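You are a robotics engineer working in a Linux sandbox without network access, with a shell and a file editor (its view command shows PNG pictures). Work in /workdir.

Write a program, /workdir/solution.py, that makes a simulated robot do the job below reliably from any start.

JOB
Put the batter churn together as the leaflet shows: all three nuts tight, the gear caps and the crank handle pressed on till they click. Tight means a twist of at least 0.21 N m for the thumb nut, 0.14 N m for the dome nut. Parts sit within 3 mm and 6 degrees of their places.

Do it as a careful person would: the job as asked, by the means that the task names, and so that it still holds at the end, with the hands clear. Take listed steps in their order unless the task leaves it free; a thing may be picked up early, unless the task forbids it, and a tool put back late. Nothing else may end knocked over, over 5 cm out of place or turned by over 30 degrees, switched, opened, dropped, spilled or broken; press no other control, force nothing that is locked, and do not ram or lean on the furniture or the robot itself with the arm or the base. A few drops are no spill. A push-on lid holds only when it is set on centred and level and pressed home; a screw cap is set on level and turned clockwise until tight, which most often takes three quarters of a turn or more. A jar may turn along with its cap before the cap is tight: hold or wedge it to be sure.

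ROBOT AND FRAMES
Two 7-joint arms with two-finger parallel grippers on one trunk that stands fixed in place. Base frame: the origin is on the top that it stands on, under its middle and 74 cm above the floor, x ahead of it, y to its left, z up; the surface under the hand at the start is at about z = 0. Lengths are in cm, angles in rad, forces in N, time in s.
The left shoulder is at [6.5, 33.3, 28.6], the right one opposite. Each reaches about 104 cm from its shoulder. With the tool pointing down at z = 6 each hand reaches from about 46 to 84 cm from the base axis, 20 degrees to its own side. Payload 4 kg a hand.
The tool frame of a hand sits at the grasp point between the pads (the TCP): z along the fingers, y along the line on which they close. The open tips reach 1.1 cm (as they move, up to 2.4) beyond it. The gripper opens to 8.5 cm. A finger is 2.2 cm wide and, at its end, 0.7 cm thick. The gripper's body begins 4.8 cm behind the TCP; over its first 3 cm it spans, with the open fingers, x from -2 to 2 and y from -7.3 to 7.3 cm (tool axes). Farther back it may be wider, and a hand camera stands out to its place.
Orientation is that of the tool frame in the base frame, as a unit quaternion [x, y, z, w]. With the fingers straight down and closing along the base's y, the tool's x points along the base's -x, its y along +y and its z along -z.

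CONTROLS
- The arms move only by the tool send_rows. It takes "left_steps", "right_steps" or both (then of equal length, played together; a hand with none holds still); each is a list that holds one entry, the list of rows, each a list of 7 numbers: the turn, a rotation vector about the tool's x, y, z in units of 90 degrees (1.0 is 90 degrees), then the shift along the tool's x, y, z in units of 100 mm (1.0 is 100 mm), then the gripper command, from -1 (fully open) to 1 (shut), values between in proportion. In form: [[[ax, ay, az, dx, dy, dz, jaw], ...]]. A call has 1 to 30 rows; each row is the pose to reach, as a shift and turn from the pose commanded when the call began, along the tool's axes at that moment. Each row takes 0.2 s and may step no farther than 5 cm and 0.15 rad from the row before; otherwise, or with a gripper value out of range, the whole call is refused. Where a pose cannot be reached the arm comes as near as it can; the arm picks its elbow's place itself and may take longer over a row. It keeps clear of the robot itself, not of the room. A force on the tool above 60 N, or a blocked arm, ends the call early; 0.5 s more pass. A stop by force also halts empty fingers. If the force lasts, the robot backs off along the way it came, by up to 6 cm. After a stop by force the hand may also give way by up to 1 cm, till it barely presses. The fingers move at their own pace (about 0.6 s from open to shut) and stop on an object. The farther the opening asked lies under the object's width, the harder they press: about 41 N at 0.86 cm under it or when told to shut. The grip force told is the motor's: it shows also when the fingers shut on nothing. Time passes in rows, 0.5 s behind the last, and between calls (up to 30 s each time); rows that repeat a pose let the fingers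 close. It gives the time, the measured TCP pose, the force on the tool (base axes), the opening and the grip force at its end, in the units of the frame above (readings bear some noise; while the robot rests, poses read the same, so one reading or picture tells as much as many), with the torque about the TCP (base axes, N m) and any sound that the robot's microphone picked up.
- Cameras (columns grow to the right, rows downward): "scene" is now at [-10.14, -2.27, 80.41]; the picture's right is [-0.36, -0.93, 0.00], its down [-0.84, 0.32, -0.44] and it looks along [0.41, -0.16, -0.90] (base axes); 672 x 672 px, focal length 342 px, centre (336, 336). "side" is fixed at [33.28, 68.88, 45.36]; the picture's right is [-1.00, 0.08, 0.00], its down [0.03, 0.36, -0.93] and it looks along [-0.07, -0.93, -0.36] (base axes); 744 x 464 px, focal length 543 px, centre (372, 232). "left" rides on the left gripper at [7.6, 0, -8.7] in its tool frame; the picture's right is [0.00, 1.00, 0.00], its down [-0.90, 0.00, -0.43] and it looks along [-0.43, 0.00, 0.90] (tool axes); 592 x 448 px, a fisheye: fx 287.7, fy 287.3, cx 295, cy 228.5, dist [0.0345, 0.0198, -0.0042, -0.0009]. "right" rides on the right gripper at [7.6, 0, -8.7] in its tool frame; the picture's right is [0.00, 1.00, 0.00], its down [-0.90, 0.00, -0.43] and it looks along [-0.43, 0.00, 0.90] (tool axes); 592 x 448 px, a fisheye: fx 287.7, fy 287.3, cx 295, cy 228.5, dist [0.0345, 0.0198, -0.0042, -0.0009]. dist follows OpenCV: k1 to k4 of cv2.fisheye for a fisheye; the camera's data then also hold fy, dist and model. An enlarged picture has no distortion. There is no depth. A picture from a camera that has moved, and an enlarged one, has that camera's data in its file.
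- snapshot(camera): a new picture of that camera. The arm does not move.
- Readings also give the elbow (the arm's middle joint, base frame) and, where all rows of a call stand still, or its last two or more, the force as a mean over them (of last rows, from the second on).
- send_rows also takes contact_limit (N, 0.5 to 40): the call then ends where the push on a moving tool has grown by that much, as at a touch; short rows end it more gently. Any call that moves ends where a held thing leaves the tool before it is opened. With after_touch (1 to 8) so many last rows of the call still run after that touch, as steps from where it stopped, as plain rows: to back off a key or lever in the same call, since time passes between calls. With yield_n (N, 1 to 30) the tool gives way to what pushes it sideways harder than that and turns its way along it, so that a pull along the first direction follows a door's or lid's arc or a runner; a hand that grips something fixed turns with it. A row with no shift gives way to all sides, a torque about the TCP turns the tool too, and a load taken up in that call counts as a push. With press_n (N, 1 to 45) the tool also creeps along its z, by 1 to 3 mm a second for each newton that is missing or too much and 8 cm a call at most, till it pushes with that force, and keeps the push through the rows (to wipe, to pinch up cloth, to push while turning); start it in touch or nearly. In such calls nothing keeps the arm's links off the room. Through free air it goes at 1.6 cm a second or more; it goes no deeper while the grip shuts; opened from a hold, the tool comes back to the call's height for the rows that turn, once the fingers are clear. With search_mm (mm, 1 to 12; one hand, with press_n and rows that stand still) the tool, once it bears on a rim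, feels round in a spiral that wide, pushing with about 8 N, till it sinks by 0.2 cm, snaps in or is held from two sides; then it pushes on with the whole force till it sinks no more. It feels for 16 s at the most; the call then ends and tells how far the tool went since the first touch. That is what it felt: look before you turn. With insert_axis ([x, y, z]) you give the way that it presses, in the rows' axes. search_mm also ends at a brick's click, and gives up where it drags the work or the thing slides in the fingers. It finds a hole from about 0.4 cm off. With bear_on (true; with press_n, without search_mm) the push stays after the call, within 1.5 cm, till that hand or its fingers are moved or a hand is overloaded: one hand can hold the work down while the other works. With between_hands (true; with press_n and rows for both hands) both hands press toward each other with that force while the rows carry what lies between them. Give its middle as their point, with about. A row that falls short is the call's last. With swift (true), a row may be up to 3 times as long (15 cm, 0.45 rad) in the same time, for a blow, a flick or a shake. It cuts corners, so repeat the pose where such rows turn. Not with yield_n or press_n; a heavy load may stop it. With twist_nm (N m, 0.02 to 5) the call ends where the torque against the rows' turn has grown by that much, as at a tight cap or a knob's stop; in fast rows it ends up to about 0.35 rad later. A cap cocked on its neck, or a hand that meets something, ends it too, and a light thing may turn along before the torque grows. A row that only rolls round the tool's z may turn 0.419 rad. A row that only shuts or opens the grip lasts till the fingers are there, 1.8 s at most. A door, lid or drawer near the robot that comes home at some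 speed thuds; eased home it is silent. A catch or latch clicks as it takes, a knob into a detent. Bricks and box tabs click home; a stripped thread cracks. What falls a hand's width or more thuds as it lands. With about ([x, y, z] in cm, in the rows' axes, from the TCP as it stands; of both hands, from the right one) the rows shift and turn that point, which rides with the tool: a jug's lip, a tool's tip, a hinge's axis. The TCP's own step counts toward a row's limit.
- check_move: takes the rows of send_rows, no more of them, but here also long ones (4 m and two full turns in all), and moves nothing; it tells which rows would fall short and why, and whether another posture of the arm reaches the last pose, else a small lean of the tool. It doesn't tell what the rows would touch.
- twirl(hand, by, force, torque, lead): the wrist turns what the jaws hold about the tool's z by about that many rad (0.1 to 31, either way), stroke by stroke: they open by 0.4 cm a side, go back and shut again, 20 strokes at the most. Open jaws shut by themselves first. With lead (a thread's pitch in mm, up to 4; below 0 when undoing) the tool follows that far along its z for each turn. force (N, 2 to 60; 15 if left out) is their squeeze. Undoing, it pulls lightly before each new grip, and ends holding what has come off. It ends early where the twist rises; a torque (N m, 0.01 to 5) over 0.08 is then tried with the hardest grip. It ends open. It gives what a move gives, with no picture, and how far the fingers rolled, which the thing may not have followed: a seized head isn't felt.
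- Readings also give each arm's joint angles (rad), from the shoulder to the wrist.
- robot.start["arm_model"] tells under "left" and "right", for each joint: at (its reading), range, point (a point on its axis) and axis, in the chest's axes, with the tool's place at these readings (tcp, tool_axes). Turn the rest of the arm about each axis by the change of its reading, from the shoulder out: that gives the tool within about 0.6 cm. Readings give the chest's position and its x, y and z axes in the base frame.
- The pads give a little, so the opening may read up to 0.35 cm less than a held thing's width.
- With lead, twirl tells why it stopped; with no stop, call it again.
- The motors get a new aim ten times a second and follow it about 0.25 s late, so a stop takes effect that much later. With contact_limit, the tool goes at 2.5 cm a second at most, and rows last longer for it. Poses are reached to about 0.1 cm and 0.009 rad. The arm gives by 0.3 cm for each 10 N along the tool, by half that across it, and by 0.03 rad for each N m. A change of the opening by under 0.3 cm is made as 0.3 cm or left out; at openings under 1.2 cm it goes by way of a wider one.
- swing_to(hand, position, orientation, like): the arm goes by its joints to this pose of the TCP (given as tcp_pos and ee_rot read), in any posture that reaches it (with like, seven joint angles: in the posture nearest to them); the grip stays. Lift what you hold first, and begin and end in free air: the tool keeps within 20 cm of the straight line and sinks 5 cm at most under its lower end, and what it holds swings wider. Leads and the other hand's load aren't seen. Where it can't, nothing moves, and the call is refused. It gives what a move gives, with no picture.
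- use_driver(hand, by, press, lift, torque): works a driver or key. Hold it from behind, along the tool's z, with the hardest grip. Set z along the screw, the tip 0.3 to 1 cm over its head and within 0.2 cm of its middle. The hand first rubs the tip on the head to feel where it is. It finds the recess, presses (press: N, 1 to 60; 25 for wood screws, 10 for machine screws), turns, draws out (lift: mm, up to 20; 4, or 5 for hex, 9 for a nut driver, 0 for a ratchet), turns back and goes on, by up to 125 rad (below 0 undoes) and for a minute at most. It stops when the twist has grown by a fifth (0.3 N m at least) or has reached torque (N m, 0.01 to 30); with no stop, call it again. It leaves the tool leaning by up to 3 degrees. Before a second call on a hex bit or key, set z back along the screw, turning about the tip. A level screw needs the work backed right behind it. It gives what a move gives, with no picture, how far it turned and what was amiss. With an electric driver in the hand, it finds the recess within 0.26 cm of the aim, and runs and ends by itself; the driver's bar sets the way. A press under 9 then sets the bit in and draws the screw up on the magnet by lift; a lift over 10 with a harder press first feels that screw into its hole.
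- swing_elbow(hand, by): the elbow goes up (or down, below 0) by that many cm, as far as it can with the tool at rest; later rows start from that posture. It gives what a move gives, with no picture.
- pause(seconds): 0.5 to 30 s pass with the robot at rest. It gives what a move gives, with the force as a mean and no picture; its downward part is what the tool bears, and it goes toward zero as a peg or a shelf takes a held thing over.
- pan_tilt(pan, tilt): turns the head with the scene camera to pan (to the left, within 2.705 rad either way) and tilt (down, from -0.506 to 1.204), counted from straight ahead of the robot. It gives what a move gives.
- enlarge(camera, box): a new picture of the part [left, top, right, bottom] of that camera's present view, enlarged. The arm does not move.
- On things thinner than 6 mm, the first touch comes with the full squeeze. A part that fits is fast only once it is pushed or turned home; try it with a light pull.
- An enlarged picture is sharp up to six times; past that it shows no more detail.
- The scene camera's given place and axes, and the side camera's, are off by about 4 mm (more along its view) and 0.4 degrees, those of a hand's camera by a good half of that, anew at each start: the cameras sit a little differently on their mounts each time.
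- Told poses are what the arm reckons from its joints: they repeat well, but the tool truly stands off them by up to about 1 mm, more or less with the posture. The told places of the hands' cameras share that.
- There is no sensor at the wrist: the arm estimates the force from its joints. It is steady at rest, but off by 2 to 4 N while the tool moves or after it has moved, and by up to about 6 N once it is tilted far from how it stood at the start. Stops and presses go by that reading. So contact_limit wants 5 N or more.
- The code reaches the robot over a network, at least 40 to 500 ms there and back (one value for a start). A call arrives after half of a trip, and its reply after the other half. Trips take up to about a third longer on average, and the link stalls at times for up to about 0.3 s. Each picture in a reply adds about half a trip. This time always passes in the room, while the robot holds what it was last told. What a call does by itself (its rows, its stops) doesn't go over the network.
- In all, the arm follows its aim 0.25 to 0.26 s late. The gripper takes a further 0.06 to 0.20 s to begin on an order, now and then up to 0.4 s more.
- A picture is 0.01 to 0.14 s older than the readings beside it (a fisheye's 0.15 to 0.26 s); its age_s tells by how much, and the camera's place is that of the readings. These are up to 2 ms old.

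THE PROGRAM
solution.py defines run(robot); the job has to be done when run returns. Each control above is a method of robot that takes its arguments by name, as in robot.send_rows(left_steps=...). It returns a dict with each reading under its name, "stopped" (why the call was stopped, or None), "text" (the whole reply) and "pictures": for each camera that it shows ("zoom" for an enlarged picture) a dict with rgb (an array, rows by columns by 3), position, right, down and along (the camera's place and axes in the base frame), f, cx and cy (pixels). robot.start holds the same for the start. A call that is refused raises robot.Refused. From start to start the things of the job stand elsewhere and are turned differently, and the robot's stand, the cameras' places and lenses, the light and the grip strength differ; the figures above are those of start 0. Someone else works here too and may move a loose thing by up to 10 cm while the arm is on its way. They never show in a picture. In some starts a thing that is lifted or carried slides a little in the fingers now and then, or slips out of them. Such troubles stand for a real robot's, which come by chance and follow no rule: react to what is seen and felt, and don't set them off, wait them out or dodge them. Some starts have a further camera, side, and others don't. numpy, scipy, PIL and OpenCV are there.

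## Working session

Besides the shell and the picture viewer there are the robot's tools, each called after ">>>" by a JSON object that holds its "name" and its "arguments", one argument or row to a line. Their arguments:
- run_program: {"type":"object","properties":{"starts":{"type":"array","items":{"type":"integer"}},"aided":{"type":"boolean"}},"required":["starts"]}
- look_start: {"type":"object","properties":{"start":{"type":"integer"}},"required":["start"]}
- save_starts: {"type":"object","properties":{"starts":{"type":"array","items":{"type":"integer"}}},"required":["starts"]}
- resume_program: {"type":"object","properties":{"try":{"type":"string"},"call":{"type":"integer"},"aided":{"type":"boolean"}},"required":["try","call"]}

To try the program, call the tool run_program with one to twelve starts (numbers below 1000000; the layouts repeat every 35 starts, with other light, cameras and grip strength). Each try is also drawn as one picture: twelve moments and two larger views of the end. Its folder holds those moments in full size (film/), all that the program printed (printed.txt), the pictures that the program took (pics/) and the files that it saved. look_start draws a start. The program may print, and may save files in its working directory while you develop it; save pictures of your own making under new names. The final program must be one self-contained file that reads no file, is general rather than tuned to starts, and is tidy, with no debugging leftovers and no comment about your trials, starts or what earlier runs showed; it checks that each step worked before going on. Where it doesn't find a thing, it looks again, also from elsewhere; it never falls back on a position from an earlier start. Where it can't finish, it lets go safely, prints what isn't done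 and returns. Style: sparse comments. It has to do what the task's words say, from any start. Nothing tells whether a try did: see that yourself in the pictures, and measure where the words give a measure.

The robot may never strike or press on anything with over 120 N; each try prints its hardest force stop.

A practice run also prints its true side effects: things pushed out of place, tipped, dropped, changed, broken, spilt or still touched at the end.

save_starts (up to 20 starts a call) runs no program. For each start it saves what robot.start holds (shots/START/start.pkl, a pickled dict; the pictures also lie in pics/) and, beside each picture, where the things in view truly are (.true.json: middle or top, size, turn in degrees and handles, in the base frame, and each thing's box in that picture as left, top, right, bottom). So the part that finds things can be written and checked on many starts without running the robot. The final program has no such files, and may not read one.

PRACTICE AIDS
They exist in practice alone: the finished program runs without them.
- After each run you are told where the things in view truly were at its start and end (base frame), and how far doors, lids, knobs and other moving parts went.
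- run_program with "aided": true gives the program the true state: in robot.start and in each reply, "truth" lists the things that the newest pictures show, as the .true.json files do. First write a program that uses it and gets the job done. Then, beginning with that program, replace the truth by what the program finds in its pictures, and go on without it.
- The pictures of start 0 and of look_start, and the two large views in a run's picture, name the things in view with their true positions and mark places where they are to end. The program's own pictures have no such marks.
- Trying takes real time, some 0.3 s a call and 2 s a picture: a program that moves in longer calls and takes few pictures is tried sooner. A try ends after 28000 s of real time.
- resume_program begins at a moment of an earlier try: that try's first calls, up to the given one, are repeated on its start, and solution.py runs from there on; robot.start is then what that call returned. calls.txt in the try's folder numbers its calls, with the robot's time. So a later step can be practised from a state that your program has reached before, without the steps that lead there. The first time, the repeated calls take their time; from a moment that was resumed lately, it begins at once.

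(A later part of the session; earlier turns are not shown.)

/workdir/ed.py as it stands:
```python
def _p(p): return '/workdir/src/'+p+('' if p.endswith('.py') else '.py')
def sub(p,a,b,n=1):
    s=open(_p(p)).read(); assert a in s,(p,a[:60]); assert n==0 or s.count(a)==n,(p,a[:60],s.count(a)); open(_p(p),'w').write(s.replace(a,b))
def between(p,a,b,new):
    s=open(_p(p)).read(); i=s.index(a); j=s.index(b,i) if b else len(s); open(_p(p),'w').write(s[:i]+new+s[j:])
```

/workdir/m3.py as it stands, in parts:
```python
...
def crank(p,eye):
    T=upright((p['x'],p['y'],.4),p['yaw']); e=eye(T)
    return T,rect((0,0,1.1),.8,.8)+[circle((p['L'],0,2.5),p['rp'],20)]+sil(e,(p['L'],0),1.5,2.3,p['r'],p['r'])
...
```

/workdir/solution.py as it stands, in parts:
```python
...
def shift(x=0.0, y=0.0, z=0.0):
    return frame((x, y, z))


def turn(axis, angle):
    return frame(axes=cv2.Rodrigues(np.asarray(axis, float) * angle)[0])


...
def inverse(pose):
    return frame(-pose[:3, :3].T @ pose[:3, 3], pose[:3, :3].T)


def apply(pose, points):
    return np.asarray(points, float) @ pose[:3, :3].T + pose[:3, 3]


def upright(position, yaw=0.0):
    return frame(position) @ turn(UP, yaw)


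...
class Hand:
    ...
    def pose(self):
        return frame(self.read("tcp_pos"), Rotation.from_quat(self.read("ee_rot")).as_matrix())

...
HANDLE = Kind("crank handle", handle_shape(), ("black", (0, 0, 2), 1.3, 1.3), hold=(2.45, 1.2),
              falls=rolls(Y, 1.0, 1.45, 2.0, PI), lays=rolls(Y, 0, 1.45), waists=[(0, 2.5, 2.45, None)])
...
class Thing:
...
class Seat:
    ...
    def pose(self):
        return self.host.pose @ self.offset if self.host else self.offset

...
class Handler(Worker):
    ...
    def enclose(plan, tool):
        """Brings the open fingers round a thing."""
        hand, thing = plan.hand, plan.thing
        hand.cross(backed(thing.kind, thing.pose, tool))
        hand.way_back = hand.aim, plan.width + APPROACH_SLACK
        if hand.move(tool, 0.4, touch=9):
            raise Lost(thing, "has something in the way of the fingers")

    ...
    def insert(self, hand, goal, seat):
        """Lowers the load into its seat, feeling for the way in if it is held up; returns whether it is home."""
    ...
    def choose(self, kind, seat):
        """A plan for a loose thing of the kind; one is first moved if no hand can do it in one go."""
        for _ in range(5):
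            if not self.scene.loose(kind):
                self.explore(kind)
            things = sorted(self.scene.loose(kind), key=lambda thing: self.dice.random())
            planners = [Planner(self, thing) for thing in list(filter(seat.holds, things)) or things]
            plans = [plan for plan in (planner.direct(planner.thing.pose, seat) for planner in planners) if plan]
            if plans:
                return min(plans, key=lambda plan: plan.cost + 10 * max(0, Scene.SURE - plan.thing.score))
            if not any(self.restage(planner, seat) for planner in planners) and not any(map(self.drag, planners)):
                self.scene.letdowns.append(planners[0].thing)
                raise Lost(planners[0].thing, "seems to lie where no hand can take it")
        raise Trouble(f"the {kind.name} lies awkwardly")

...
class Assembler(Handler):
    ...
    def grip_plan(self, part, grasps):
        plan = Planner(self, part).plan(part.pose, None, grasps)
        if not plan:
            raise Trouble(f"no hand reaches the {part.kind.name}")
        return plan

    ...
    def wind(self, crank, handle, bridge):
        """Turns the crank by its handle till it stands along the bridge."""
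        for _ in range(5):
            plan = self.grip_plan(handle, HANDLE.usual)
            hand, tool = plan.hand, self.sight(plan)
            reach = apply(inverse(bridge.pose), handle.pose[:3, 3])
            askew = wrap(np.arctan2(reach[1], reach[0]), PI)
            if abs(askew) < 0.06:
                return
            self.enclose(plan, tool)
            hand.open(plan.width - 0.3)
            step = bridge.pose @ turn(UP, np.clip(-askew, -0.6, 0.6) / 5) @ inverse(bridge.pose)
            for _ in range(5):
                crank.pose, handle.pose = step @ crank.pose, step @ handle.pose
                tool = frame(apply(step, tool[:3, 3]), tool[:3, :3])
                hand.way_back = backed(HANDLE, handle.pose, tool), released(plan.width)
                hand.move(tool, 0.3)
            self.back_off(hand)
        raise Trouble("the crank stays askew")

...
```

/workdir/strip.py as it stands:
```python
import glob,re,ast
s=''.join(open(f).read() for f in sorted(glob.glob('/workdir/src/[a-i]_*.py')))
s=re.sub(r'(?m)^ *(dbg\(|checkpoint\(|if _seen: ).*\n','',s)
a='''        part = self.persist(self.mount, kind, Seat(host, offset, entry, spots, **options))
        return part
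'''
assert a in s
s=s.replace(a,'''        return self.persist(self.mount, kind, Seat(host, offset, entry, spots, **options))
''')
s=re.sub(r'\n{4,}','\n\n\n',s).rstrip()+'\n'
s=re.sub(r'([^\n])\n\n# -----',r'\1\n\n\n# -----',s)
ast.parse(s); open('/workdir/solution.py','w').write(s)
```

```bash
cd /workdir; grep -H "^wind" runs/*/log.txt | tail -60; sed -n 80,140p src/z_debug.py; grep -n "def calibrate" -A42 src/*.py
```

```text
runs/027_start41/log.txt:wind 1.546 [-0.15 -6.14  4.85]
runs/027_start41/log.txt:wind 0.927 [-3.51 -4.67  4.93]
runs/027_start41/log.txt:wind 0.38 [-5.41 -2.16  4.85]
runs/027_start41/log.txt:wind -0.03 [-5.71  0.17  4.85]
runs/027_start45/log.txt:wind 1.504 [0.4  5.96 4.94]
runs/027_start45/log.txt:wind 0.944 [3.47 4.8  4.82]
runs/027_start45/log.txt:wind 0.389 [5.47 2.24 4.87]
runs/027_start45/log.txt:wind 0.05 [5.84 0.29 4.96]
runs/027_start48/log.txt:wind -1.545 [-0.15  5.92  4.97]
runs/027_start48/log.txt:wind -0.97 [-3.44  5.02  4.91]
runs/027_start48/log.txt:wind -0.359 [-5.59  2.1   4.89]
runs/027_start48/log.txt:wind -0.062 [-5.74  0.36  4.87]
runs/027_start48/log.txt:wind 0.028 [-5.84 -0.16  4.86]
runs/027_start73/log.txt:wind -1.259 [ 1.8  -5.58  4.87]
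runs/027_start73/log.txt:wind -0.716 [ 4.46 -3.88  4.94]
runs/027_start73/log.txt:wind -0.114 [ 6.01 -0.69  4.95]
runs/027_start73/log.txt:wind -0.019 [ 5.82 -0.11  4.98]
runs/027_start74/log.txt:wind 1.562 [-0.05 -5.9   4.94]
runs/027_start74/log.txt:wind 0.964 [-3.42 -4.93  4.97]
runs/027_start74/log.txt:wind 0.351 [-5.69 -2.08  4.8 ]
runs/027_start74/log.txt:wind 0.087 [-5.9  -0.52  4.93]
runs/027_start74/log.txt:wind 0.007 [-5.86 -0.04  4.97]
runs/027_start79/log.txt:wind -1.554 [ 0.1  -5.94  4.83]
runs/027_start79/log.txt:wind -0.954 [ 3.32 -4.68  4.84]
runs/027_start79/log.txt:wind -0.354 [ 5.65 -2.09  4.88]
runs/027_start79/log.txt:wind -0.006 [ 5.77 -0.04  4.92]
runs/027_start81/log.txt:wind -0.002 [-6.02  0.01  4.93]
runs/027_start89/log.txt:wind 1.492 [0.48 6.02 5.04]
runs/027_start89/log.txt:wind 0.926 [3.5  4.65 4.98]
runs/027_start89/log.txt:wind 0.385 [5.37 2.17 5.  ]
runs/027_start89/log.txt:wind 0.013 [5.91 0.08 4.91]
runs/029_start106/log.txt:wind -0.01 [ 6.06 -0.06  4.91]
runs/029_start107/log.txt:wind -0.055 [ 5.96 -0.33  4.89]
runs/029_start108/log.txt:wind -0.0 [ 5.93 -0.    4.86]
runs/029_start112/log.txt:wind 0.012 [-5.85 -0.07  4.97]
runs/029_start120/log.txt:wind 0.034 [5.75 0.19 4.9 ]
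runs/029_start30/log.txt:wind -0.002 [-5.98  0.01  4.96]
runs/029_start31/log.txt:wind 0.008 [5.97 0.05 4.95]
runs/029_start32/log.txt:wind -0.03 [-6.1   0.18  4.87]
runs/029_start33/log.txt:wind -0.034 [-5.73  0.19  4.99]
runs/030_start140/log.txt:wind -0.048 [-5.82  0.28  4.88]
runs/030_start142/log.txt:wind -0.069 [-5.75  0.4   4.84]
runs/030_start142/log.txt:wind 0.03 [-6.06 -0.18  4.9 ]
runs/030_start145/log.txt:wind -0.027 [ 5.9  -0.16  4.87]
runs/030_start148/log.txt:wind 0.006 [-5.82 -0.03  4.92]
runs/030_start156/log.txt:wind -0.009 [-5.84  0.05  4.95]
runs/030_start65/log.txt:wind -0.009 [-5.92  0.05  4.93]
runs/030_start67/log.txt:wind -0.027 [-5.9   0.16  4.86]
runs/030_start68/log.txt:wind -0.03 [-5.7   0.17  4.97]
runs/030_start69/log.txt:wind 0.003 [-5.76 -0.02  4.86]
runs/032_start176/log.txt:wind -0.021 [ 6.   -0.12  4.93]
runs/032_start181/log.txt:wind -0.056 [ 5.9  -0.33  4.79]
runs/032_start182/log.txt:wind -0.031 [-5.91  0.18  4.97]
runs/032_start184/log.txt:wind -0.024 [-5.8   0.14  4.89]
runs/032_start185/log.txt:wind -0.07 [ 5.81 -0.41  4.89]
runs/032_start185/log.txt:wind -0.028 [ 5.89 -0.17  4.89]
runs/032_start187/log.txt:wind -0.029 [-6.03  0.18  4.96]
runs/032_start188/log.txt:wind 0.014 [5.86 0.08 4.9 ]
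runs/032_start193/log.txt:wind -0.001 [-5.78  0.    4.9 ]
runs/032_start194/log.txt:wind -0.029 [ 5.78 -0.17  4.9 ]
    except Exception:
        dbg(''.join(l for l in traceback.format_exc().splitlines(True)[-9:] if '^^' not in l)); print(traceback.format_exc().splitlines()[-1])
    for w in _W: checkpoint(w,'end')
    dbg('real', round(time.time() - _T0), 'cpu', round(time.process_time()), 'calls', spy.n, 'pics', spy.pics)
_KINDS={k.name:k for k in LARGE+SMALL+(RACK,LEAFLET)}
def checkpoint(w,name):
    if name=='calib' and _seen: report(w.scene,[u for v in _seen.values() for u in v])
    r=w.left.robot; dbg('CHECKPOINT',name,'call',r.n,'real',round(time.time()-_T0))
    pickle.dump(([(t.kind.name,t.pose,t.score,t.fitted) for t in w.scene.things],w.scene.right_wall,[(h.mount,h.jaw) for h in w.hands],{k:v for k,v in w.left.readings.items() if k not in('pictures',)},_START,w.scene.clutter),open(f'ck_{name}.pkl','wb'))
def restore(robot,cls,path):
    things,wall,hands,readings,start,*rest=pickle.load(open('/workdir/runs/'+path,'rb'))
    global _START
    _START=start; robot.start={**start,**readings,**{k:v for k,v in robot.start.items() if k!='pictures'}}
    w=cls(robot); w.scene.right_wall=wall
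    if rest: w.scene.clutter=rest[0]
    for n,p,s,f in things: t=Thing(_KINDS[n],p,s); t.fitted=f; w.scene.things.append(t)
    for h,(m,j) in zip(w.hands,hands): h.mount,h.jaw=m,j
    return w
src/g_robot.py:125:    def calibrate(self, hand):
src/g_robot.py-126-        """Finds how the camera sits on the hand, by turning the hand over the foot."""
src/g_robot.py-127-        self.park(hand.other)
src/g_robot.py-128-        foot, base = self.scene.one(FOOT), hand.linkage.shoulder * (1, 1, 0)
src/g_robot.py-129-        out = foot.pose[:3, 3] - base
src/g_robot.py-130-        place = base + unit(out) * np.clip(np.linalg.norm(out), 26, 58) + 25 * UP
src/g_robot.py-131-        bearing, aside = np.arctan2(out[1], out[0]), np.cross(UP, unit(out))
src/g_robot.py-132-        stations = []
src/g_robot.py-133-        for roll, step in ((-2.2, 0), (-0.75, 0), (0.75, 0), (2.2, 0), (1.6, 7)):
src/g_robot.py-134-            poses = [upright(place + side * step * aside, bearing + roll) @ DOWN for side in (1, -1)]
src/g_robot.py-135-            self.travel(hand, max(poses, key=lambda pose: Space(self.scene, hand).reach(pose, hand.opening)[1]))
src/g_robot.py-136-            views = [hand.glance()]
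src/g_robot.py-137-            coarse = recognise(FOOT, views, [foot.pose], 1.2, 0.3, self.scene.cover([foot]))
src/g_robot.py-138-            if coarse.score < 0.3:
src/g_robot.py-139-                raise Lost(foot, "is not where it was")
src/g_robot.py-140-            views += hand.inspect(coarse.pose, FOOT.spots)
src/g_robot.py-141-            fit = locate(FOOT.shape, views, [coarse.pose], lattice(0.4, 0.1, np.eye(3)), 0.1, (0.5, 0.5, 0.5, 0.01, 0.01, 0.02))
src/g_robot.py-142-            stations += [(view, fit.pose) for view in views]
src/g_robot.py-143-        values, start = np.zeros(12), upright(foot.pose[:3, 3] * (1, 1, 0), yaw_of(foot.pose))
src/g_robot.py-144-        spread = np.array([0.3] * 3 + [0.006] * 3 + [1, 1, 0.005, 0.002, 0.002, 0.05])
src/g_robot.py-145-        for softness in (3, 1.5, 1):
src/g_robot.py-146-            found = [matches(FOOT.shape, view, pose, 3 + softness) for view, pose in stations]
src/g_robot.py-147-
src/g_robot.py-148-            def misses(values):
src/g_robot.py-149-                camera, placed = MOUNT @ twist(values[:6]), start @ twist(values[6:])
src/g_robot.py-150-                return np.concatenate([((view.pixels(apply(inverse(view.tool @ camera) @ placed, points)) - uv) * normal).sum(1)
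src/g_robot.py-151-                                       for (view, _), (points, uv, normal, _) in zip(stations, found)])
src/g_robot.py-152-
src/g_robot.py-153-            weight = np.concatenate([match[3] for match in found])
src/g_robot.py-154-            values = solve(misses, values, spread, weight, softness, 6)
src/g_robot.py-155-            for view, _ in stations:
src/g_robot.py-156-                view.pose = view.tool @ MOUNT @ twist(values[:6])
src/g_robot.py-157-            stations = [(view, start @ twist(values[6:])) for view, _ in stations]
src/g_robot.py-158-        quality = Fit(FOOT.shape, [view for view, _ in stations], stations[0][1], FLAT, 0.1).score
src/g_robot.py-159-        dbg('calib', hand.side, values[:3], values[3:6] * 1000, 'foot', stations[0][1][:3, 3], 'med', np.median(abs(misses(values))).round(2), 'q', round(quality, 2))
src/g_robot.py-160-        if quality < 0.5:
src/g_robot.py-161-            raise Trouble("the views of the foot do not agree")
src/g_robot.py-162-        hand.mount = MOUNT @ twist(values[:6])
src/g_robot.py-163-        foot.pose = upright(stations[0][1][:3, 3], yaw_of(stations[0][1]))
```

```bash
cd /workdir; cat src/f_*.py | sed -n 1,260p | grep -n "def move" -A40; grep -n "def middle" -B2 -A4 src/*.py; grep -n "^HANDLE" -A4 src/*.py
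```

```text
src/e_world.py-144-
src/e_world.py-145-    @property
src/e_world.py:146:    def middle(self):
src/e_world.py-147-        return apply(self.pose, self.kind.middle)
src/e_world.py-148-
src/e_world.py-149-
src/e_world.py-150-class Seat:
src/e_world.py:129:HANDLE = Kind("crank handle", handle_shape(), ("black", (0, 0, 2), 1.3, 1.3), hold=(2.45, 1.2),
src/e_world.py-130-              falls=rolls(Y, 1.0, 1.45, 2.0, PI), lays=rolls(Y, 0, 1.45), waists=[(0, 2.5, 2.45, None)])
src/e_world.py-131-LARGE = (FOOT, TRAY, BRIDGE, BOWL)
src/e_world.py-132-SMALL = (WIPER, CRANK, THUMB_NUT, LARGE_GEAR, SMALL_GEAR, HANDLE, CAP, DOME_NUT, BEATER)
src/e_world.py-133-DECKS = {TRAY: TRAY_TOP, FOOT: FOOT_TOP, RACK: 4.0, BRIDGE: 0.0, BOWL: 0.1}
```

```bash
cd /workdir; ls src; grep -n "    def move" -A34 src/*.py | cut -d- -f2- | cut -c1-170; grep -n "self.middle" src/e_world.py; grep -n "def handle_shape" -A14 src/b_shapes.py
```

```text
a_geometry.py
b_shapes.py
c_vision.py
d_arm.py
e_world.py
f_plan.py
g_robot.py
h_job.py
i_run.py
x_chaos.py
x_drop.py
x_job.py
x_job0.py
x_lib.py
x_test.py
z_debug.py
src/b_shapes.py:116:    def moved(self, pose):
117-        copy = Shape(self.spacing)
118-        copy.edges = self.edges.copy()
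119-        copy.edges[:, 0] = apply(pose, self.edges[:, 0])
120-        copy.edges[:, 1:4] = self.edges[:, 1:4] @ pose[:3, :3].T
121-        copy.cloud = apply(pose, self.cloud)
122-        copy.cones = [(apply(pose, a), apply(pose, b), *rest) for a, b, *rest in self.cones]
123-        copy.solids = [planes @ inverse(pose) for planes in self.solids]
124-        return copy
125-
126-    def above(self, z):
127-        part = self + Shape()
128-        part.edges = part.edges[part.edges[:, 0, 2] > z]
129-        return part
130-
131-    def __add__(self, other):
132-        both = Shape(self.spacing)
133-        both.edges = np.concatenate([self.edges, other.edges])
134-        both.cloud = np.concatenate([self.cloud, other.cloud])
135-        both.cones, both.solids = self.cones + other.cones, self.solids + other.solids
136-        return both
137-
138-    def hides(self, points, eye, inset=0.03):
139-        hidden = np.zeros(len(points), bool)
140-        for planes in self.solids:
141-            depth = points @ planes[:, :3].T + planes[:, 3] + inset
142-            rate = (eye - points) @ planes[:, :3].T
143-            cross = -depth / np.where(abs(rate) < 1e-9, 1e-9, rate)
144-            enter = np.where(rate <= -1e-9, cross, 0).max(1)
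145-            leave = np.where(rate > -1e-9, cross, 1).min(1)
146-            hidden |= enter < leave
147-        return hidden
148-
149-    def seen_from(self, eye):
150-        """Rows of point, tangent, outward direction and contrast for the edges that show."""
-
src/d_arm.py:138:    def move(self, target, pace=2.5, touch=None):
139-        """Goes straight to a pose, by pace cm a row; given a force to feel for, returns whether that ended it."""
140-        while True:
141-            way = six_of(inverse(self.aim) @ target)
142-            count = int(max(np.linalg.norm(way[:3]) / pace, np.linalg.norm(way[3:]) / 0.1)) + 1
143-            before = self.pose
144-            stopped = self.rows([way * (k + 1) / count for k in range(min(count, 30))], contact_limit=touch or 18)["stopped"]
145-            if stopped and not touch:
146-                raise Trouble("the hand has run into something")
147-            if stopped or count <= 30 or np.allclose(before, self.pose, atol=0.05):
148-                return bool(stopped)
149-
150-    def cross(self, target):
151-        """Goes to a pose near by, keeping high for the sideways part of the way."""
152-        if apart(self.aim[:3, 3], target[:3, 3]) > 1.5 and abs(self.aim[2, 3] - target[2, 3]) > 1:
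153-            self.move(corner(self.aim, target))
154-        self.move(target)
155-
156-    def settle(self, target, within=0.04):
157-        """Comes down to a pose till it is met finely."""
158-        for _ in range(4):
159-            way = [six_of(inverse(self.aim) @ shift(*offset) @ target) for offset in ((0.15, 0.15, 0.4), (0, 0, 0.3), (0, 0, 0))]
160-            self.rows([way[0], way[0], way[1], way[1], way[2]])
161-            miss = (self.pose[:3, 3] - target[:3, 3]) * (1, 1, 0)
162-            dbg('   #settle', (self.pose[:3, 3] - target[:3, 3]) * 10, six_of(inverse(self.pose) @ target)[3:] * 1000)
163-            if np.linalg.norm(miss) < within:
164-                break
165-            self.aim = frame(0.35 * miss) @ self.aim
166-
167-    def swing_to(self, target, joints):
168-        return self.call("swing_to", target, hand=self.side, position=target[:3, 3].tolist(), like=joints.tolist(),
169-                         orientation=Rotation.from_matrix(target[:3, :3]).as_quat().tolist())
170-
171-    def swing(self, target, joints):
172-        """Goes to a pose by the joints, and back again if it meets something; returns whether there was a way."""
46:        self.top, self.middle = high[2], (low + high) / 2
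47:        self.radius = np.linalg.norm(shape.cloud - self.middle, axis=1).max()
48:        self.spots = np.array(spots or [(*self.middle, self.radius + 0.8)], float)
308:def handle_shape():
309-    shape = Shape(0.2).cone(0, 1.7, 0.9, 1.05, tone=DARK, top=None).cone(1.7, 2.55, 1.05, 1.24, tone=DARK, top=UNSEEN, base=False)
310-    return shape.cone(2.55, 3.3, 1.24, 1.11, tone=DARK, top=UNSEEN, base=False).slab(ring(0.4, 8), 3.3, 3.55) + bore_shape(0.38)
311-
312-
313-def tray_shape():
314-    shape = Shape(0.7).rim(oblong(14.5, 8.3, 1.0), 0.8, tones=(PALE, PALE))
315-    shape.cloud = shape.edges[:, 0] * (0.99, 0.98, 1.15)
316-    return shape
317-
318-
319-def rack_shape():
320-    shape = Shape(0.3).slab(oblong(12, 2.75), 0, 4.0) + Shape(1.0).rim(oblong(12, 2.75), 4.0)
321-    for x in (-9.4, -2.2):
322-        shape.circle(1.6, 4.0, (x, 0), tones=(LIGHT, LIGHT), hole=True)
```

```bash
cd /workdir; python - <<'E'
from ed import *
sub('i_run','''        for _ in range(5):
            plan = self.grip_plan(handle, HANDLE.usual)''','''        for allowed in (0.025, 0.025, 0.03, 0.03, 0.04, 0.06):
            plan = self.grip_plan(handle, HANDLE.usual)''')
sub('i_run','reach = apply(inverse(bridge.pose), handle.pose[:3, 3])','reach = apply(inverse(bridge.pose), handle.middle)')
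sub('i_run','            if abs(askew) < 0.06:\n                return\n            self.enclose(plan, tool)','            if abs(askew) < allowed:\n                return\n            self.enclose(plan, tool)')
E
python strip.py; diff solution.py final_v3.py; cp solution.py final_v4.py; cp -r src src_bak11
python - <<'E'
import sys; sys.path.insert(0,'/workdir')
import numpy as np, types, solution as S
for a0 in (0.01,0.05,-0.7):
    bridge=S.Thing(S.BRIDGE,S.upright((30,0,13),1.2),1); crank=S.Thing(S.CRANK,bridge.pose@S.turn(S.UP,a0)@S.shift(z=3),1)
    handle=S.Thing(S.HANDLE,crank.pose@S.shift(5.75,0,1.1),1); log=[]
    hand=types.SimpleNamespace(open=lambda w:log.append('grip'),move=lambda t,p:None)
    me=types.SimpleNamespace(grip_plan=lambda *a:types.SimpleNamespace(hand=hand,width=2.45),sight=lambda p:handle.pose@S.HANDLE.usual[0].pose,enclose=lambda *a:None,back_off=lambda h:None)
    S.Assembler.wind(me,crank,handle,bridge); print(a0,log,S.apply(S.inverse(bridge.pose),handle.middle).round(3))
E
```

```text
2159c2159
<         for allowed in (0.025, 0.025, 0.03, 0.03, 0.04, 0.06):
---
>         for _ in range(5):
2162c2162
<             reach = apply(inverse(bridge.pose), handle.middle)
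---
>             reach = apply(inverse(bridge.pose), handle.pose[:3, 3])
2164c2164
<             if abs(askew) < allowed:
---
>             if abs(askew) < 0.06:
0.01 [] [5.75  0.057 5.875]
0.05 ['grip'] [ 5.75  -0.     5.875]
-0.7 ['grip', 'grip'] [5.75  0.    5.875]
```

>>> {"name": "run_program", "arguments": {
  "starts": [211,212,213,214,215,216,217,218,219,220],
  "aided": false
}}

```text
start 211: the program ran to its end; ended at 2018 s after 811 calls; force stops 0; side effects: none; picture: runs/038_start211/film.png
truly, at the start (base frame, cm): churn foot middle [20.9, 15.5, 6.3], turned 88.0 degrees; steel mixing bowl middle [37.0, 41.3, 3.8], turned -93.0 degrees; churn bridge middle [12.3, 46.0, 4.0], turned -170.0 degrees; wire beater middle [39.5, 14.4, 1.8], turned 67.0 degrees; bowl wiper middle [41.9, -19.8, 5.3], turned -93.0 degrees; small gear middle [22.9, -9.0, 1.3], turned -89.0 degrees; wire beater middle [41.8, 3.1, 1.8], turned 105.0 degrees; bowl wiper middle [41.6, -25.3, 5.3], turned -93.0 degrees; small gear middle [23.0, -14.6, 1.3], turned -89.0 degrees; large gear middle [31.4, -20.4, 2.7], turned -89.0 degrees; crank arm middle [29.2, -29.4, 1.7], turned -89.0 degrees; gear cap middle [28.2, -9.0, 1.1], turned -89.0 degrees; thumb nut middle [23.1, -20.2, 1.0], turned -89.0 degrees; gear cap middle [28.3, -14.0, 1.1], turned -89.0 degrees; thumb nut middle [23.2, -26.0, 1.0], turned -89.0 degrees; crank handle middle [23.2, -31.6, 2.2], turned -89.0 degrees
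truly, at the end (base frame, cm): churn foot middle [20.9, 15.5, 6.3], turned 88.0 degrees; steel mixing bowl middle [20.8, 15.6, 5.2], turned 166.0 degrees; churn bridge middle [21.0, 15.5, 13.9], turned 88.0 degrees; wire beater middle [20.9, 12.1, 8.5], turned -92.0 degrees; bowl wiper middle [20.7, 9.1, 8.9], turned -92.0 degrees; small gear middle [21.0, 18.9, 13.0], turned -2.0 degrees; wire beater middle [21.1, 18.9, 8.5], turned -91.0 degrees; bowl wiper middle [21.2, 21.8, 8.9], turned -90.0 degrees; small gear middle [20.9, 12.2, 13.0], turned 178.0 degrees; large gear middle [21.0, 15.5, 14.4], turned -3.0 degrees; crank arm middle [20.9, 12.9, 16.7], turned -93.0 degrees; gear cap middle [20.9, 12.1, 14.6], turned -73.0 degrees; thumb nut middle [20.5, 4.7, 12.0], turned -149.0 degrees; gear cap middle [21.1, 18.9, 14.6], turned -137.0 degrees; thumb nut middle [21.3, 26.3, 12.0], turned 100.0 degrees; crank handle middle [20.7, 9.6, 18.1], turned -117.0 degrees
Setting right: the crank handle is not where it was.
The churn is assembled.

start 212: the program ran to its end; ended at 1918 s after 773 calls; force stops 0; side effects: none; picture: runs/038_start212/film.png
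truly, at the start (base frame, cm): churn foot middle [29.5, 14.5, 6.3], turned 12.0 degrees; steel mixing bowl middle [41.5, 36.9, 3.8], turned -99.0 degrees; churn bridge middle [18.0, 40.5, 4.7], turned -77.0 degrees; wire beater middle [52.3, -16.8, 1.6], turned 145.0 degrees; bowl wiper middle [46.0, -28.1, 5.3], turned -77.0 degrees; small gear middle [24.4, -1.3, 1.3], turned -96.0 degrees; wire beater middle [46.7, -4.7, 1.8], turned -110.0 degrees; bowl wiper middle [47.2, -33.5, 5.3], turned -77.0 degrees; small gear middle [23.8, -6.9, 1.3], turned -96.0 degrees; large gear middle [31.4, -13.7, 2.7], turned -96.0 degrees; crank arm middle [28.2, -22.3, 1.7], turned -96.0 degrees; gear cap middle [29.7, -1.9, 1.1], turned -96.0 degrees; thumb nut middle [23.2, -12.5, 1.0], turned -96.0 degrees; gear cap middle [29.1, -6.9, 1.1], turned -96.0 degrees; thumb nut middle [22.6, -18.3, 1.0], turned -96.0 degrees; crank handle middle [22.0, -23.8, 2.2], turned -96.0 degrees
truly, at the end (base frame, cm): churn foot middle [29.5, 14.5, 6.3], turned 12.0 degrees; steel mixing bowl middle [29.6, 14.5, 5.2], turned -141.0 degrees; churn bridge middle [29.5, 14.5, 13.9], turned 12.0 degrees; wire beater middle [32.9, 15.3, 8.5], turned -79.0 degrees; bowl wiper middle [35.7, 15.8, 8.9], turned -168.0 degrees; small gear middle [32.9, 15.2, 13.0], turned -170.0 degrees; wire beater middle [26.3, 13.8, 8.5], turned -168.0 degrees; bowl wiper middle [23.3, 13.1, 8.9], turned 12.0 degrees; small gear middle [26.3, 13.8, 13.0], turned -78.0 degrees; large gear middle [29.5, 14.5, 14.4], turned -78.0 degrees; crank arm middle [32.1, 15.1, 16.7], turned 11.0 degrees; gear cap middle [26.3, 13.8, 14.6], turned -80.0 degrees; thumb nut middle [19.0, 12.3, 12.0], turned -77.0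 degrees; gear cap middle [32.9, 15.3, 14.6], turned -96.0 degrees; thumb nut middle [40.1, 16.8, 12.0], turned -104.0 degrees; crank handle middle [35.3, 15.7, 18.1], turned -43.0 degrees
Setting right: the crank handle is not where it was.
The churn is assembled.

start 213: the program ran to its end; ended at 2338 s after 560 calls; force stops 0; side effects: none; picture: runs/038_start213/film.png
truly, at the start (base frame, cm): churn foot middle [35.7, -18.8, 6.3], turned -122.0 degrees; steel mixing bowl middle [46.2, 13.1, 3.8], turned 100.0 degrees; churn bridge middle [17.4, 13.5, 4.1], turned -50.0 degrees; wire beater middle [46.4, -40.7, 6.6], turned -90.0 degrees; bowl wiper middle [46.4, -54.0, 5.3], turned -90.0 degrees; small gear middle [21.9, -45.8, 1.3], turned -74.0 degrees; wire beater middle [60.1, -56.1, 1.6], turned 175.0 degrees; bowl wiper middle [46.4, -59.5, 5.3], turned -90.0 degrees; small gear middle [23.5, -51.2, 1.3], turned -74.0 degrees; large gear middle [33.1, -54.6, 2.7], turned -74.0 degrees; crank arm middle [33.3, -63.8, 1.7], turned -74.0 degrees; gear cap middle [27.0, -44.4, 1.1], turned -74.0 degrees; thumb nut middle [25.0, -56.6, 1.0], turned -74.0 degrees; gear cap middle [28.4, -49.2, 1.1], turned -74.0 degrees; thumb nut middle [26.6, -62.2, 1.0], turned -74.0 degrees; crank handle middle [28.1, -67.6, 2.2], turned -74.0 degrees
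truly, at the end (base frame, cm): churn foot middle [35.7, -18.8, 6.3], turned -122.0 degrees; steel mixing bowl middle [35.8, -19.0, 5.2], turned 105.0 degrees; churn bridge middle [17.4, 13.5, 4.1], turned -50.0 degrees; wire beater middle [46.4, -40.7, 6.6], turned -90.0 degrees; bowl wiper middle [46.4, -54.0, 5.3], turned -90.0 degrees; small gear middle [21.9, -45.8, 1.3], turned -74.0 degrees; wire beater middle [60.1, -56.1, 1.6], turned 175.0 degrees; bowl wiper middle [46.4, -59.5, 5.3], turned -90.0 degrees; small gear middle [23.5, -51.2, 1.3], turned -74.0 degrees; large gear middle [33.1, -54.6, 2.7], turned -74.0 degrees; crank arm middle [33.3, -63.8, 1.7], turned -74.0 degrees; gear cap middle [27.0, -44.4, 1.1], turned -74.0 degrees; thumb nut middle [25.0, -56.6, 1.0], turned -74.0 degrees; gear cap middle [28.4, -49.2, 1.1], turned -74.0 degrees; thumb nut middle [26.6, -62.2, 1.0], turned -74.0 degrees; crank handle middle [28.1, -67.6, 2.2], turned -74.0 degrees
Setting right: the bowl has slipped out of the fingers.
Setting right: no bowl is to be seen.
Setting right: no bowl is to be seen.
Setting right: no bowl is to be seen.
Setting right: no bowl is to be seen.
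Setting right: no bowl is to be seen.
Setting right: no bowl is to be seen.
Setting right: no bowl is to be seen.
Setting right: no bowl is to be seen.
Setting right: no bowl is to be seen.
Setting right: no bowl is to be seen.
Setting right: no bowl is to be seen.
Stopped, as it went wrong 12 times. Not done: bowl, bridge, thumb nuts, wipers, beaters, small gears, gear caps, large gear, crank arm, dome nut, crank handle.

start 214: the program ran to its end; ended at 2169 s after 862 calls; force stops 0; side effects: none; picture: runs/038_start214/film.png
truly, at the start (base frame, cm): churn foot middle [26.5, 6.7, 6.3], turned 11.0 degrees; steel mixing bowl middle [44.6, 44.7, 3.8], turned -69.0 degrees; churn bridge middle [21.1, 33.0, 3.7], turned 88.0 degrees; wire beater middle [48.1, 22.8, 1.8], turned 127.0 degrees; bowl wiper middle [45.3, -29.3, 5.3], turned -90.0 degrees; small gear middle [24.7, -13.0, 1.3], turned -102.0 degrees; wire beater middle [59.9, -21.6, 1.6], turned 161.0 degrees; bowl wiper middle [45.3, -34.8, 5.3], turned -90.0 degrees; small gear middle [23.5, -18.5, 1.3], turned -102.0 degrees; large gear middle [30.4, -25.9, 2.7], turned -102.0 degrees; crank arm middle [26.4, -34.2, 1.7], turned -102.0 degrees; gear cap middle [29.9, -14.1, 1.1], turned -102.0 degrees; thumb nut middle [22.4, -23.9, 1.0], turned -102.0 degrees; gear cap middle [28.8, -19.0, 1.1], turned -102.0 degrees; thumb nut middle [21.2, -29.6, 1.0], turned -102.0 degrees; crank handle middle [20.0, -35.1, 2.2], turned -102.0 degrees
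truly, at the end (base frame, cm): churn foot middle [26.5, 6.7, 6.3], turned 11.0 degrees; steel mixing bowl middle [26.5, 6.6, 5.2], turned -120.0 degrees; churn bridge middle [26.5, 6.7, 13.9], turned 11.0 degrees; wire beater middle [29.9, 7.3, 8.5], turned -123.0 degrees; bowl wiper middle [20.3, 5.5, 8.9], turned -170.0 degrees; small gear middle [23.3, 6.0, 13.0], turned -34.0 degrees; wire beater middle [23.2, 6.0, 8.5], turned 146.0 degrees; bowl wiper middle [32.7, 7.9, 8.9], turned 11.0 degrees; small gear middle [29.9, 7.3, 13.0], turned -121.0 degrees; large gear middle [26.6, 6.6, 14.4], turned 11.0 degrees; crank arm middle [24.0, 6.1, 16.7], turned -170.0 degrees; gear cap middle [23.2, 6.0, 14.6], turned -136.0 degrees; thumb nut middle [37.1, 8.7, 12.0], turned -91.0 degrees; gear cap middle [29.9, 7.3, 14.6], turned -57.0 degrees; thumb nut middle [15.9, 4.7, 12.0], turned -119.0 degrees; crank handle middle [20.7, 5.5, 18.1], turned -117.0 degrees
Setting right: the crank handle is not where it was.
Setting right: the crank handle is not where it was.
The churn is assembled.

start 215: the program ran to its end; ended at 2157 s after 870 calls; force stops 0; side effects: none; picture: runs/038_start215/film.png
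truly, at the start (base frame, cm): churn foot middle [26.7, -17.1, 6.3], turned 115.0 degrees; steel mixing bowl middle [42.2, 17.9, 3.8], turned 44.0 degrees; churn bridge middle [16.3, 17.2, 5.0], turned -95.0 degrees; wire beater middle [56.3, -55.2, 1.6], turned -161.0 degrees; bowl wiper middle [42.0, -54.7, 5.3], turned -93.0 degrees; small gear middle [22.8, -38.0, 1.3], turned -87.0 degrees; wire beater middle [2.5, -61.8, 1.6], turned -161.0 degrees; bowl wiper middle [41.7, -60.2, 5.3], turned -93.0 degrees; small gear middle [23.1, -43.6, 1.3], turned -87.0 degrees; large gear middle [31.6, -49.1, 2.7], turned -87.0 degrees; crank arm middle [29.7, -58.1, 1.7], turned -87.0 degrees; gear cap middle [28.1, -37.8, 1.1], turned -87.0 degrees; thumb nut middle [23.3, -49.2, 1.0], turned -87.0 degrees; gear cap middle [28.3, -42.8, 1.1], turned -87.0 degrees; thumb nut middle [23.6, -55.0, 1.0], turned -87.0 degrees; crank handle middle [23.8, -60.6, 2.2], turned -87.0 degrees
truly, at the end (base frame, cm): churn foot middle [26.7, -17.1, 6.3], turned 115.0 degrees; steel mixing bowl middle [26.6, -17.1, 5.2], turned -8.0 degrees; churn bridge middle [26.8, -17.2, 13.9], turned -66.0 degrees; wire beater middle [25.4, -14.1, 8.5], turned 69.0 degrees; bowl wiper middle [29.3, -22.9, 8.9], turned -64.0 degrees; small gear middle [25.4, -14.0, 13.0], turned -20.0 degrees; wire beater middle [28.2, -20.2, 8.5], turned 158.0 degrees; bowl wiper middle [24.2, -11.4, 8.9], turned 114.0 degrees; small gear middle [28.2, -20.3, 13.0], turned 68.0 degrees; large gear middle [26.7, -17.1, 14.4], turned -66.0 degrees; crank arm middle [25.6, -14.7, 16.7], turned 113.0 degrees; gear cap middle [25.4, -14.1, 14.6], turned -112.0 degrees; thumb nut middle [31.2, -26.9, 12.0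], turned -74.0 degrees; gear cap middle [28.2, -20.2, 14.6], turned -88.0 degrees; thumb nut middle [22.3, -7.2, 12.0], turned -17.0 degrees; crank handle middle [24.3, -11.7, 18.1], turned 21.0 degrees
The churn is assembled.

start 216: the program ran to its end; ended at 2214 s after 834 calls; force stops 0; side effects: none; picture: runs/038_start216/film.png
truly, at the start (base frame, cm): churn foot middle [32.7, 2.0, 6.3], turned -15.0 degrees; steel mixing bowl middle [49.2, 32.1, 3.8], turned 66.0 degrees; churn bridge middle [23.7, 27.5, 5.3], turned -111.0 degrees; wire beater middle [8.9, -18.4, 1.6], turned 64.0 degrees; bowl wiper middle [40.3, -28.0, 5.3], turned -80.0 degrees; small gear middle [19.5, -16.8, 1.3], turned -97.0 degrees; wire beater middle [56.2, -27.2, 1.6], turned -40.0 degrees; bowl wiper middle [41.3, -33.4, 5.3], turned -80.0 degrees; small gear middle [18.8, -22.3, 1.3], turned -97.0 degrees; large gear middle [26.3, -29.2, 2.7], turned -97.0 degrees; crank arm middle [22.9, -37.8, 1.7], turned -97.0 degrees; gear cap middle [24.8, -17.5, 1.1], turned -97.0 degrees; thumb nut middle [18.1, -27.9, 1.0], turned -97.0 degrees; gear cap middle [24.2, -22.4, 1.1], turned -97.0 degrees; thumb nut middle [17.4, -33.6, 1.0], turned -97.0 degrees; crank handle middle [16.7, -39.2, 2.2], turned -97.0 degrees
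truly, at the end (base frame, cm): churn foot middle [32.7, 2.1, 6.3], turned -15.0 degrees; steel mixing bowl middle [32.7, 2.1, 5.2], turned 10.0 degrees; churn bridge middle [32.7, 2.0, 13.9], turned 165.0 degrees; wire beater middle [36.0, 1.2, 8.5], turned -150.0 degrees; bowl wiper middle [38.8, 0.5, 8.9], turned -13.0 degrees; small gear middle [29.5, 2.8, 13.0], turned 32.0 degrees; wire beater middle [29.5, 2.9, 8.5], turned -149.0 degrees; bowl wiper middle [26.6, 3.6, 8.9], turned -14.0 degrees; small gear middle [36.0, 1.2, 13.0], turned -61.0 degrees; large gear middle [32.8, 2.1, 14.4], turned -15.0 degrees; crank arm middle [35.3, 1.4, 16.7], turned -15.0 degrees; gear cap middle [29.5, 2.9, 14.6], turned -95.0 degrees; thumb nut middle [43.2, -0.7, 12.0], turned -145.0 degrees; gear cap middle [36.0, 1.2, 14.6], turned -68.0 degrees; thumb nut middle [22.3, 4.8, 12.0], turned 142.0 degrees; crank handle middle [38.5, 0.5, 18.1], turned -24.0 degrees
Setting right: the beater had to be put down.
Setting right: the crank handle is not where it was.
The churn is assembled.

start 217: the program ran to its end; ended at 2269 s after 807 calls; force stops 0; side effects: none; picture: runs/038_start217/film.png
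truly, at the start (base frame, cm): churn foot middle [30.0, 4.5, 6.3], turned -6.0 degrees; steel mixing bowl middle [39.6, 40.1, 3.8], turned -114.0 degrees; churn bridge middle [20.1, 43.8, 5.3], turned 91.0 degrees; wire beater middle [47.5, -7.8, 4.2], turned -167.0 degrees; bowl wiper middle [46.4, -25.6, 5.3], turned -90.0 degrees; small gear middle [27.6, -10.0, 1.3], turned -90.0 degrees; wire beater middle [42.5, -40.9, 1.6], turned -78.0 degrees; bowl wiper middle [46.4, -31.1, 5.3], turned -90.0 degrees; small gear middle [27.6, -15.6, 1.3], turned -90.0 degrees; large gear middle [35.9, -21.5, 2.7], turned -90.0 degrees; crank arm middle [33.6, -30.4, 1.7], turned -90.0 degrees; gear cap middle [32.9, -10.0, 1.1], turned -90.0 degrees; thumb nut middle [27.6, -21.2, 1.0], turned -90.0 degrees; gear cap middle [32.9, -15.0, 1.1], turned -90.0 degrees; thumb nut middle [27.6, -27.0, 1.0], turned -90.0 degrees; crank handle middle [27.6, -32.6, 2.2], turned -90.0 degrees
truly, at the end (base frame, cm): churn foot middle [30.0, 4.5, 6.3], turned -6.0 degrees; steel mixing bowl middle [29.9, 4.5, 5.2], turned -176.0 degrees; churn bridge middle [29.9, 4.5, 13.9], turned -6.0 degrees; wire beater middle [33.3, 4.1, 8.5], turned -52.0 degrees; bowl wiper middle [36.2, 3.8, 8.9], turned 176.0 degrees; small gear middle [33.4, 4.2, 13.0], turned -142.0 degrees; wire beater middle [26.5, 4.9, 8.5], turned -6.0 degrees; bowl wiper middle [23.6, 5.1, 8.9], turned 174.0 degrees; small gear middle [26.5, 4.8, 13.0], turned -95.0 degrees; large gear middle [29.9, 4.4, 14.4], turned -5.0 degrees; crank arm middle [27.3, 4.8, 16.6], turned 172.0 degrees; gear cap middle [33.3, 4.1, 14.6], turned -117.0 degrees; thumb nut middle [40.7, 3.4, 12.0], turned -105.0 degrees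; gear cap middle [26.5, 4.9, 14.6], turned -50.0 degrees; thumb nut middle [19.2, 5.6, 12.0], turned -133.0 degrees; crank handle middle [24.0, 5.3, 18.1], turned -97.0 degrees
The churn is assembled.

start 218: the program ran to its end; ended at 2245 s after 815 calls; force stops 0; side effects: none; picture: runs/038_start218/film.png
truly, at the start (base frame, cm): churn foot middle [27.1, 14.3, 6.3], turned -96.0 degrees; steel mixing bowl middle [41.3, 45.6, 3.8], turned 86.0 degrees; churn bridge middle [16.9, 53.7, 5.3], turned -79.0 degrees; wire beater middle [41.4, -39.3, 1.6], turned -134.0 degrees; bowl wiper middle [41.9, -18.6, 5.3], turned -87.0 degrees; small gear middle [22.6, -5.0, 1.3], turned -90.0 degrees; wire beater middle [55.1, -19.4, 1.6], turned -10.0 degrees; bowl wiper middle [42.2, -24.1, 5.3], turned -87.0 degrees; small gear middle [22.6, -10.6, 1.3], turned -90.0 degrees; large gear middle [30.9, -16.5, 2.7], turned -90.0 degrees; crank arm middle [28.6, -25.4, 1.7], turned -90.0 degrees; gear cap middle [27.9, -5.0, 1.1], turned -90.0 degrees; thumb nut middle [22.6, -16.2, 1.0], turned -90.0 degrees; gear cap middle [27.9, -10.0, 1.1], turned -90.0 degrees; thumb nut middle [22.6, -22.0, 1.0], turned -90.0 degrees; crank handle middle [22.6, -27.6, 2.2], turned -90.0 degrees
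truly, at the end (base frame, cm): churn foot middle [27.1, 14.3, 6.3], turned -96.0 degrees; steel mixing bowl middle [27.0, 14.3, 5.2], turned 2.0 degrees; churn bridge middle [27.1, 14.3, 13.9], turned -97.0 degrees; wire beater middle [27.5, 17.6, 8.5], turned -112.0 degrees; bowl wiper middle [27.8, 20.5, 8.9], turned -96.0 degrees; small gear middle [26.7, 10.8, 13.0], turned -105.0 degrees; wire beater middle [26.7, 10.9, 8.5], turned 165.0 degrees; bowl wiper middle [26.4, 8.0, 8.9], turned -95.0 degrees; small gear middle [27.4, 17.7, 13.0], turned -23.0 degrees; large gear middle [27.1, 14.3, 14.4], turned -6.0 degrees; crank arm middle [26.9, 11.7, 16.7], turned -96.0 degrees; thumb nut middle [28.3, 25.0, 12.0], turned -92.0 degrees; gear cap middle [27.5, 17.6, 14.6], turned -61.0 degrees; thumb nut middle [25.8, 3.5, 12.0], turned -120.0 degrees; crank handle middle [26.5, 8.4, 18.1], turned -105.0 degrees; dome nut middle [27.1, 14.3, 17.8], turned -38.0 degrees
The churn is assembled.

start 219: the program ran to its end; ended at 2192 s after 792 calls; force stops 0; side effects: none; picture: runs/038_start219/film.png
truly, at the start (base frame, cm): churn foot middle [30.1, -18.8, 6.3], turned -98.0 degrees; steel mixing bowl middle [42.9, 6.8, 3.8], turned -88.0 degrees; churn bridge middle [17.0, 14.5, 4.8], turned -106.0 degrees; wire beater middle [48.3, -33.1, 1.6], turned -142.0 degrees; bowl wiper middle [41.1, -55.8, 5.3], turned -72.0 degrees; small gear middle [17.7, -40.4, 1.3], turned -88.0 degrees; wire beater middle [55.0, -47.8, 1.8], turned -93.0 degrees; bowl wiper middle [42.8, -61.1, 5.3], turned -72.0 degrees; small gear middle [17.9, -46.0, 1.3], turned -88.0 degrees; large gear middle [26.4, -51.6, 2.7], turned -88.0 degrees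; crank arm middle [24.3, -60.6, 1.7], turned -88.0 degrees; gear cap middle [23.0, -40.2, 1.1], turned -88.0 degrees; thumb nut middle [18.0, -51.6, 1.0], turned -88.0 degrees; gear cap middle [23.1, -45.2, 1.1], turned -88.0 degrees; thumb nut middle [18.2, -57.4, 1.0], turned -88.0 degrees; crank handle middle [18.4, -63.0, 2.2], turned -88.0 degrees
truly, at the end (base frame, cm): churn foot middle [30.1, -18.7, 6.3], turned -97.0 degrees; steel mixing bowl middle [30.1, -18.7, 5.2], turned -116.0 degrees; churn bridge middle [30.1, -18.7, 13.9], turned 83.0 degrees; wire beater middle [30.6, -15.3, 8.5], turned 54.0 degrees; bowl wiper middle [30.9, -12.4, 8.9], turned 83.0 degrees; small gear middle [29.6, -22.1, 13.0], turned 84.0 degrees; wire beater middle [29.6, -22.1, 8.5], turned -96.0 degrees; bowl wiper middle [29.3, -24.9, 8.9], turned 82.0 degrees; small gear middle [30.6, -15.3, 13.0], turned -36.0 degrees; large gear middle [30.1, -18.7, 14.4], turned -98.0 degrees; crank arm middle [30.4, -16.0, 16.6], turned 82.0 degrees; gear cap middle [29.6, -22.1, 14.6], turned -62.0 degrees; thumb nut middle [31.5, -8.0, 12.0], turned -49.0 degrees; gear cap middle [30.6, -15.3, 14.6], turned -53.0 degrees; thumb nut middle [28.7, -29.4, 12.0], turned -64.0 degrees; crank handle middle [30.8, -12.8, 18.1], turned 1.0 degrees
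Setting right: the gear cap is not where it was.
The churn is assembled.

start 220: the program ran to its end; ended at 1973 s after 778 calls; force stops 0; side effects: none; picture: runs/038_start220/film.png
truly, at the start (base frame, cm): churn foot middle [31.1, -17.6, 6.3], turned 47.0 degrees; steel mixing bowl middle [35.7, 18.3, 3.8], turned 90.0 degrees; churn bridge middle [15.5, 19.0, 5.2], turned 87.0 degrees; wire beater middle [53.9, -62.5, 1.8], turned -18.0 degrees; bowl wiper middle [44.0, -58.3, 5.3], turned -80.0 degrees; small gear middle [17.8, -44.6, 1.3], turned -80.0 degrees; wire beater middle [42.9, -52.2, 6.6], turned -80.0 degrees; bowl wiper middle [45.0, -63.7, 5.3], turned -80.0 degrees; small gear middle [18.7, -50.1, 1.3], turned -80.0 degrees; large gear middle [27.9, -54.5, 2.7], turned -80.0 degrees; crank arm middle [27.2, -63.7, 1.7], turned -80.0 degrees; gear cap middle [23.0, -43.7, 1.1], turned -80.0 degrees; thumb nut middle [19.7, -55.6, 1.0], turned -80.0 degrees; gear cap middle [23.9, -48.6, 1.1], turned -80.0 degrees; thumb nut middle [20.7, -61.4, 1.0], turned -80.0 degrees; crank handle middle [21.7, -66.9, 2.2], turned -80.0 degrees
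truly, at the end (base frame, cm): churn foot middle [31.1, -17.6, 6.3], turned 47.0 degrees; steel mixing bowl middle [31.1, -17.6, 5.2], turned 66.0 degrees; churn bridge middle [31.2, -17.5, 13.9], turned 47.0 degrees; wire beater middle [28.9, -20.0, 8.5], turned 47.0 degrees; bowl wiper middle [26.9, -22.2, 8.9], turned 49.0 degrees; small gear middle [28.9, -20.0, 13.0], turned 48.0 degrees; wire beater middle [33.5, -15.1, 8.5], turned 2.0 degrees; bowl wiper middle [35.5, -12.9, 8.9], turned 47.0 degrees; small gear middle [33.5, -15.1, 13.0], turned 2.0 degrees; large gear middle [31.2, -17.5, 14.4], turned 47.0 degrees; crank arm middle [33.0, -15.6, 16.6], turned 45.0 degrees; gear cap middle [33.5, -15.1, 14.6], turned -78.0 degrees; thumb nut middle [38.5, -9.6, 12.0], turned -69.0 degrees; gear cap middle [28.9, -20.0, 14.6], turned 24.0 degrees; thumb nut middle [23.8, -25.5, 12.0], turned -99.0 degrees; crank handle middle [35.4, -13.3, 18.1], turned 35.0 degrees
The churn is assembled.
```

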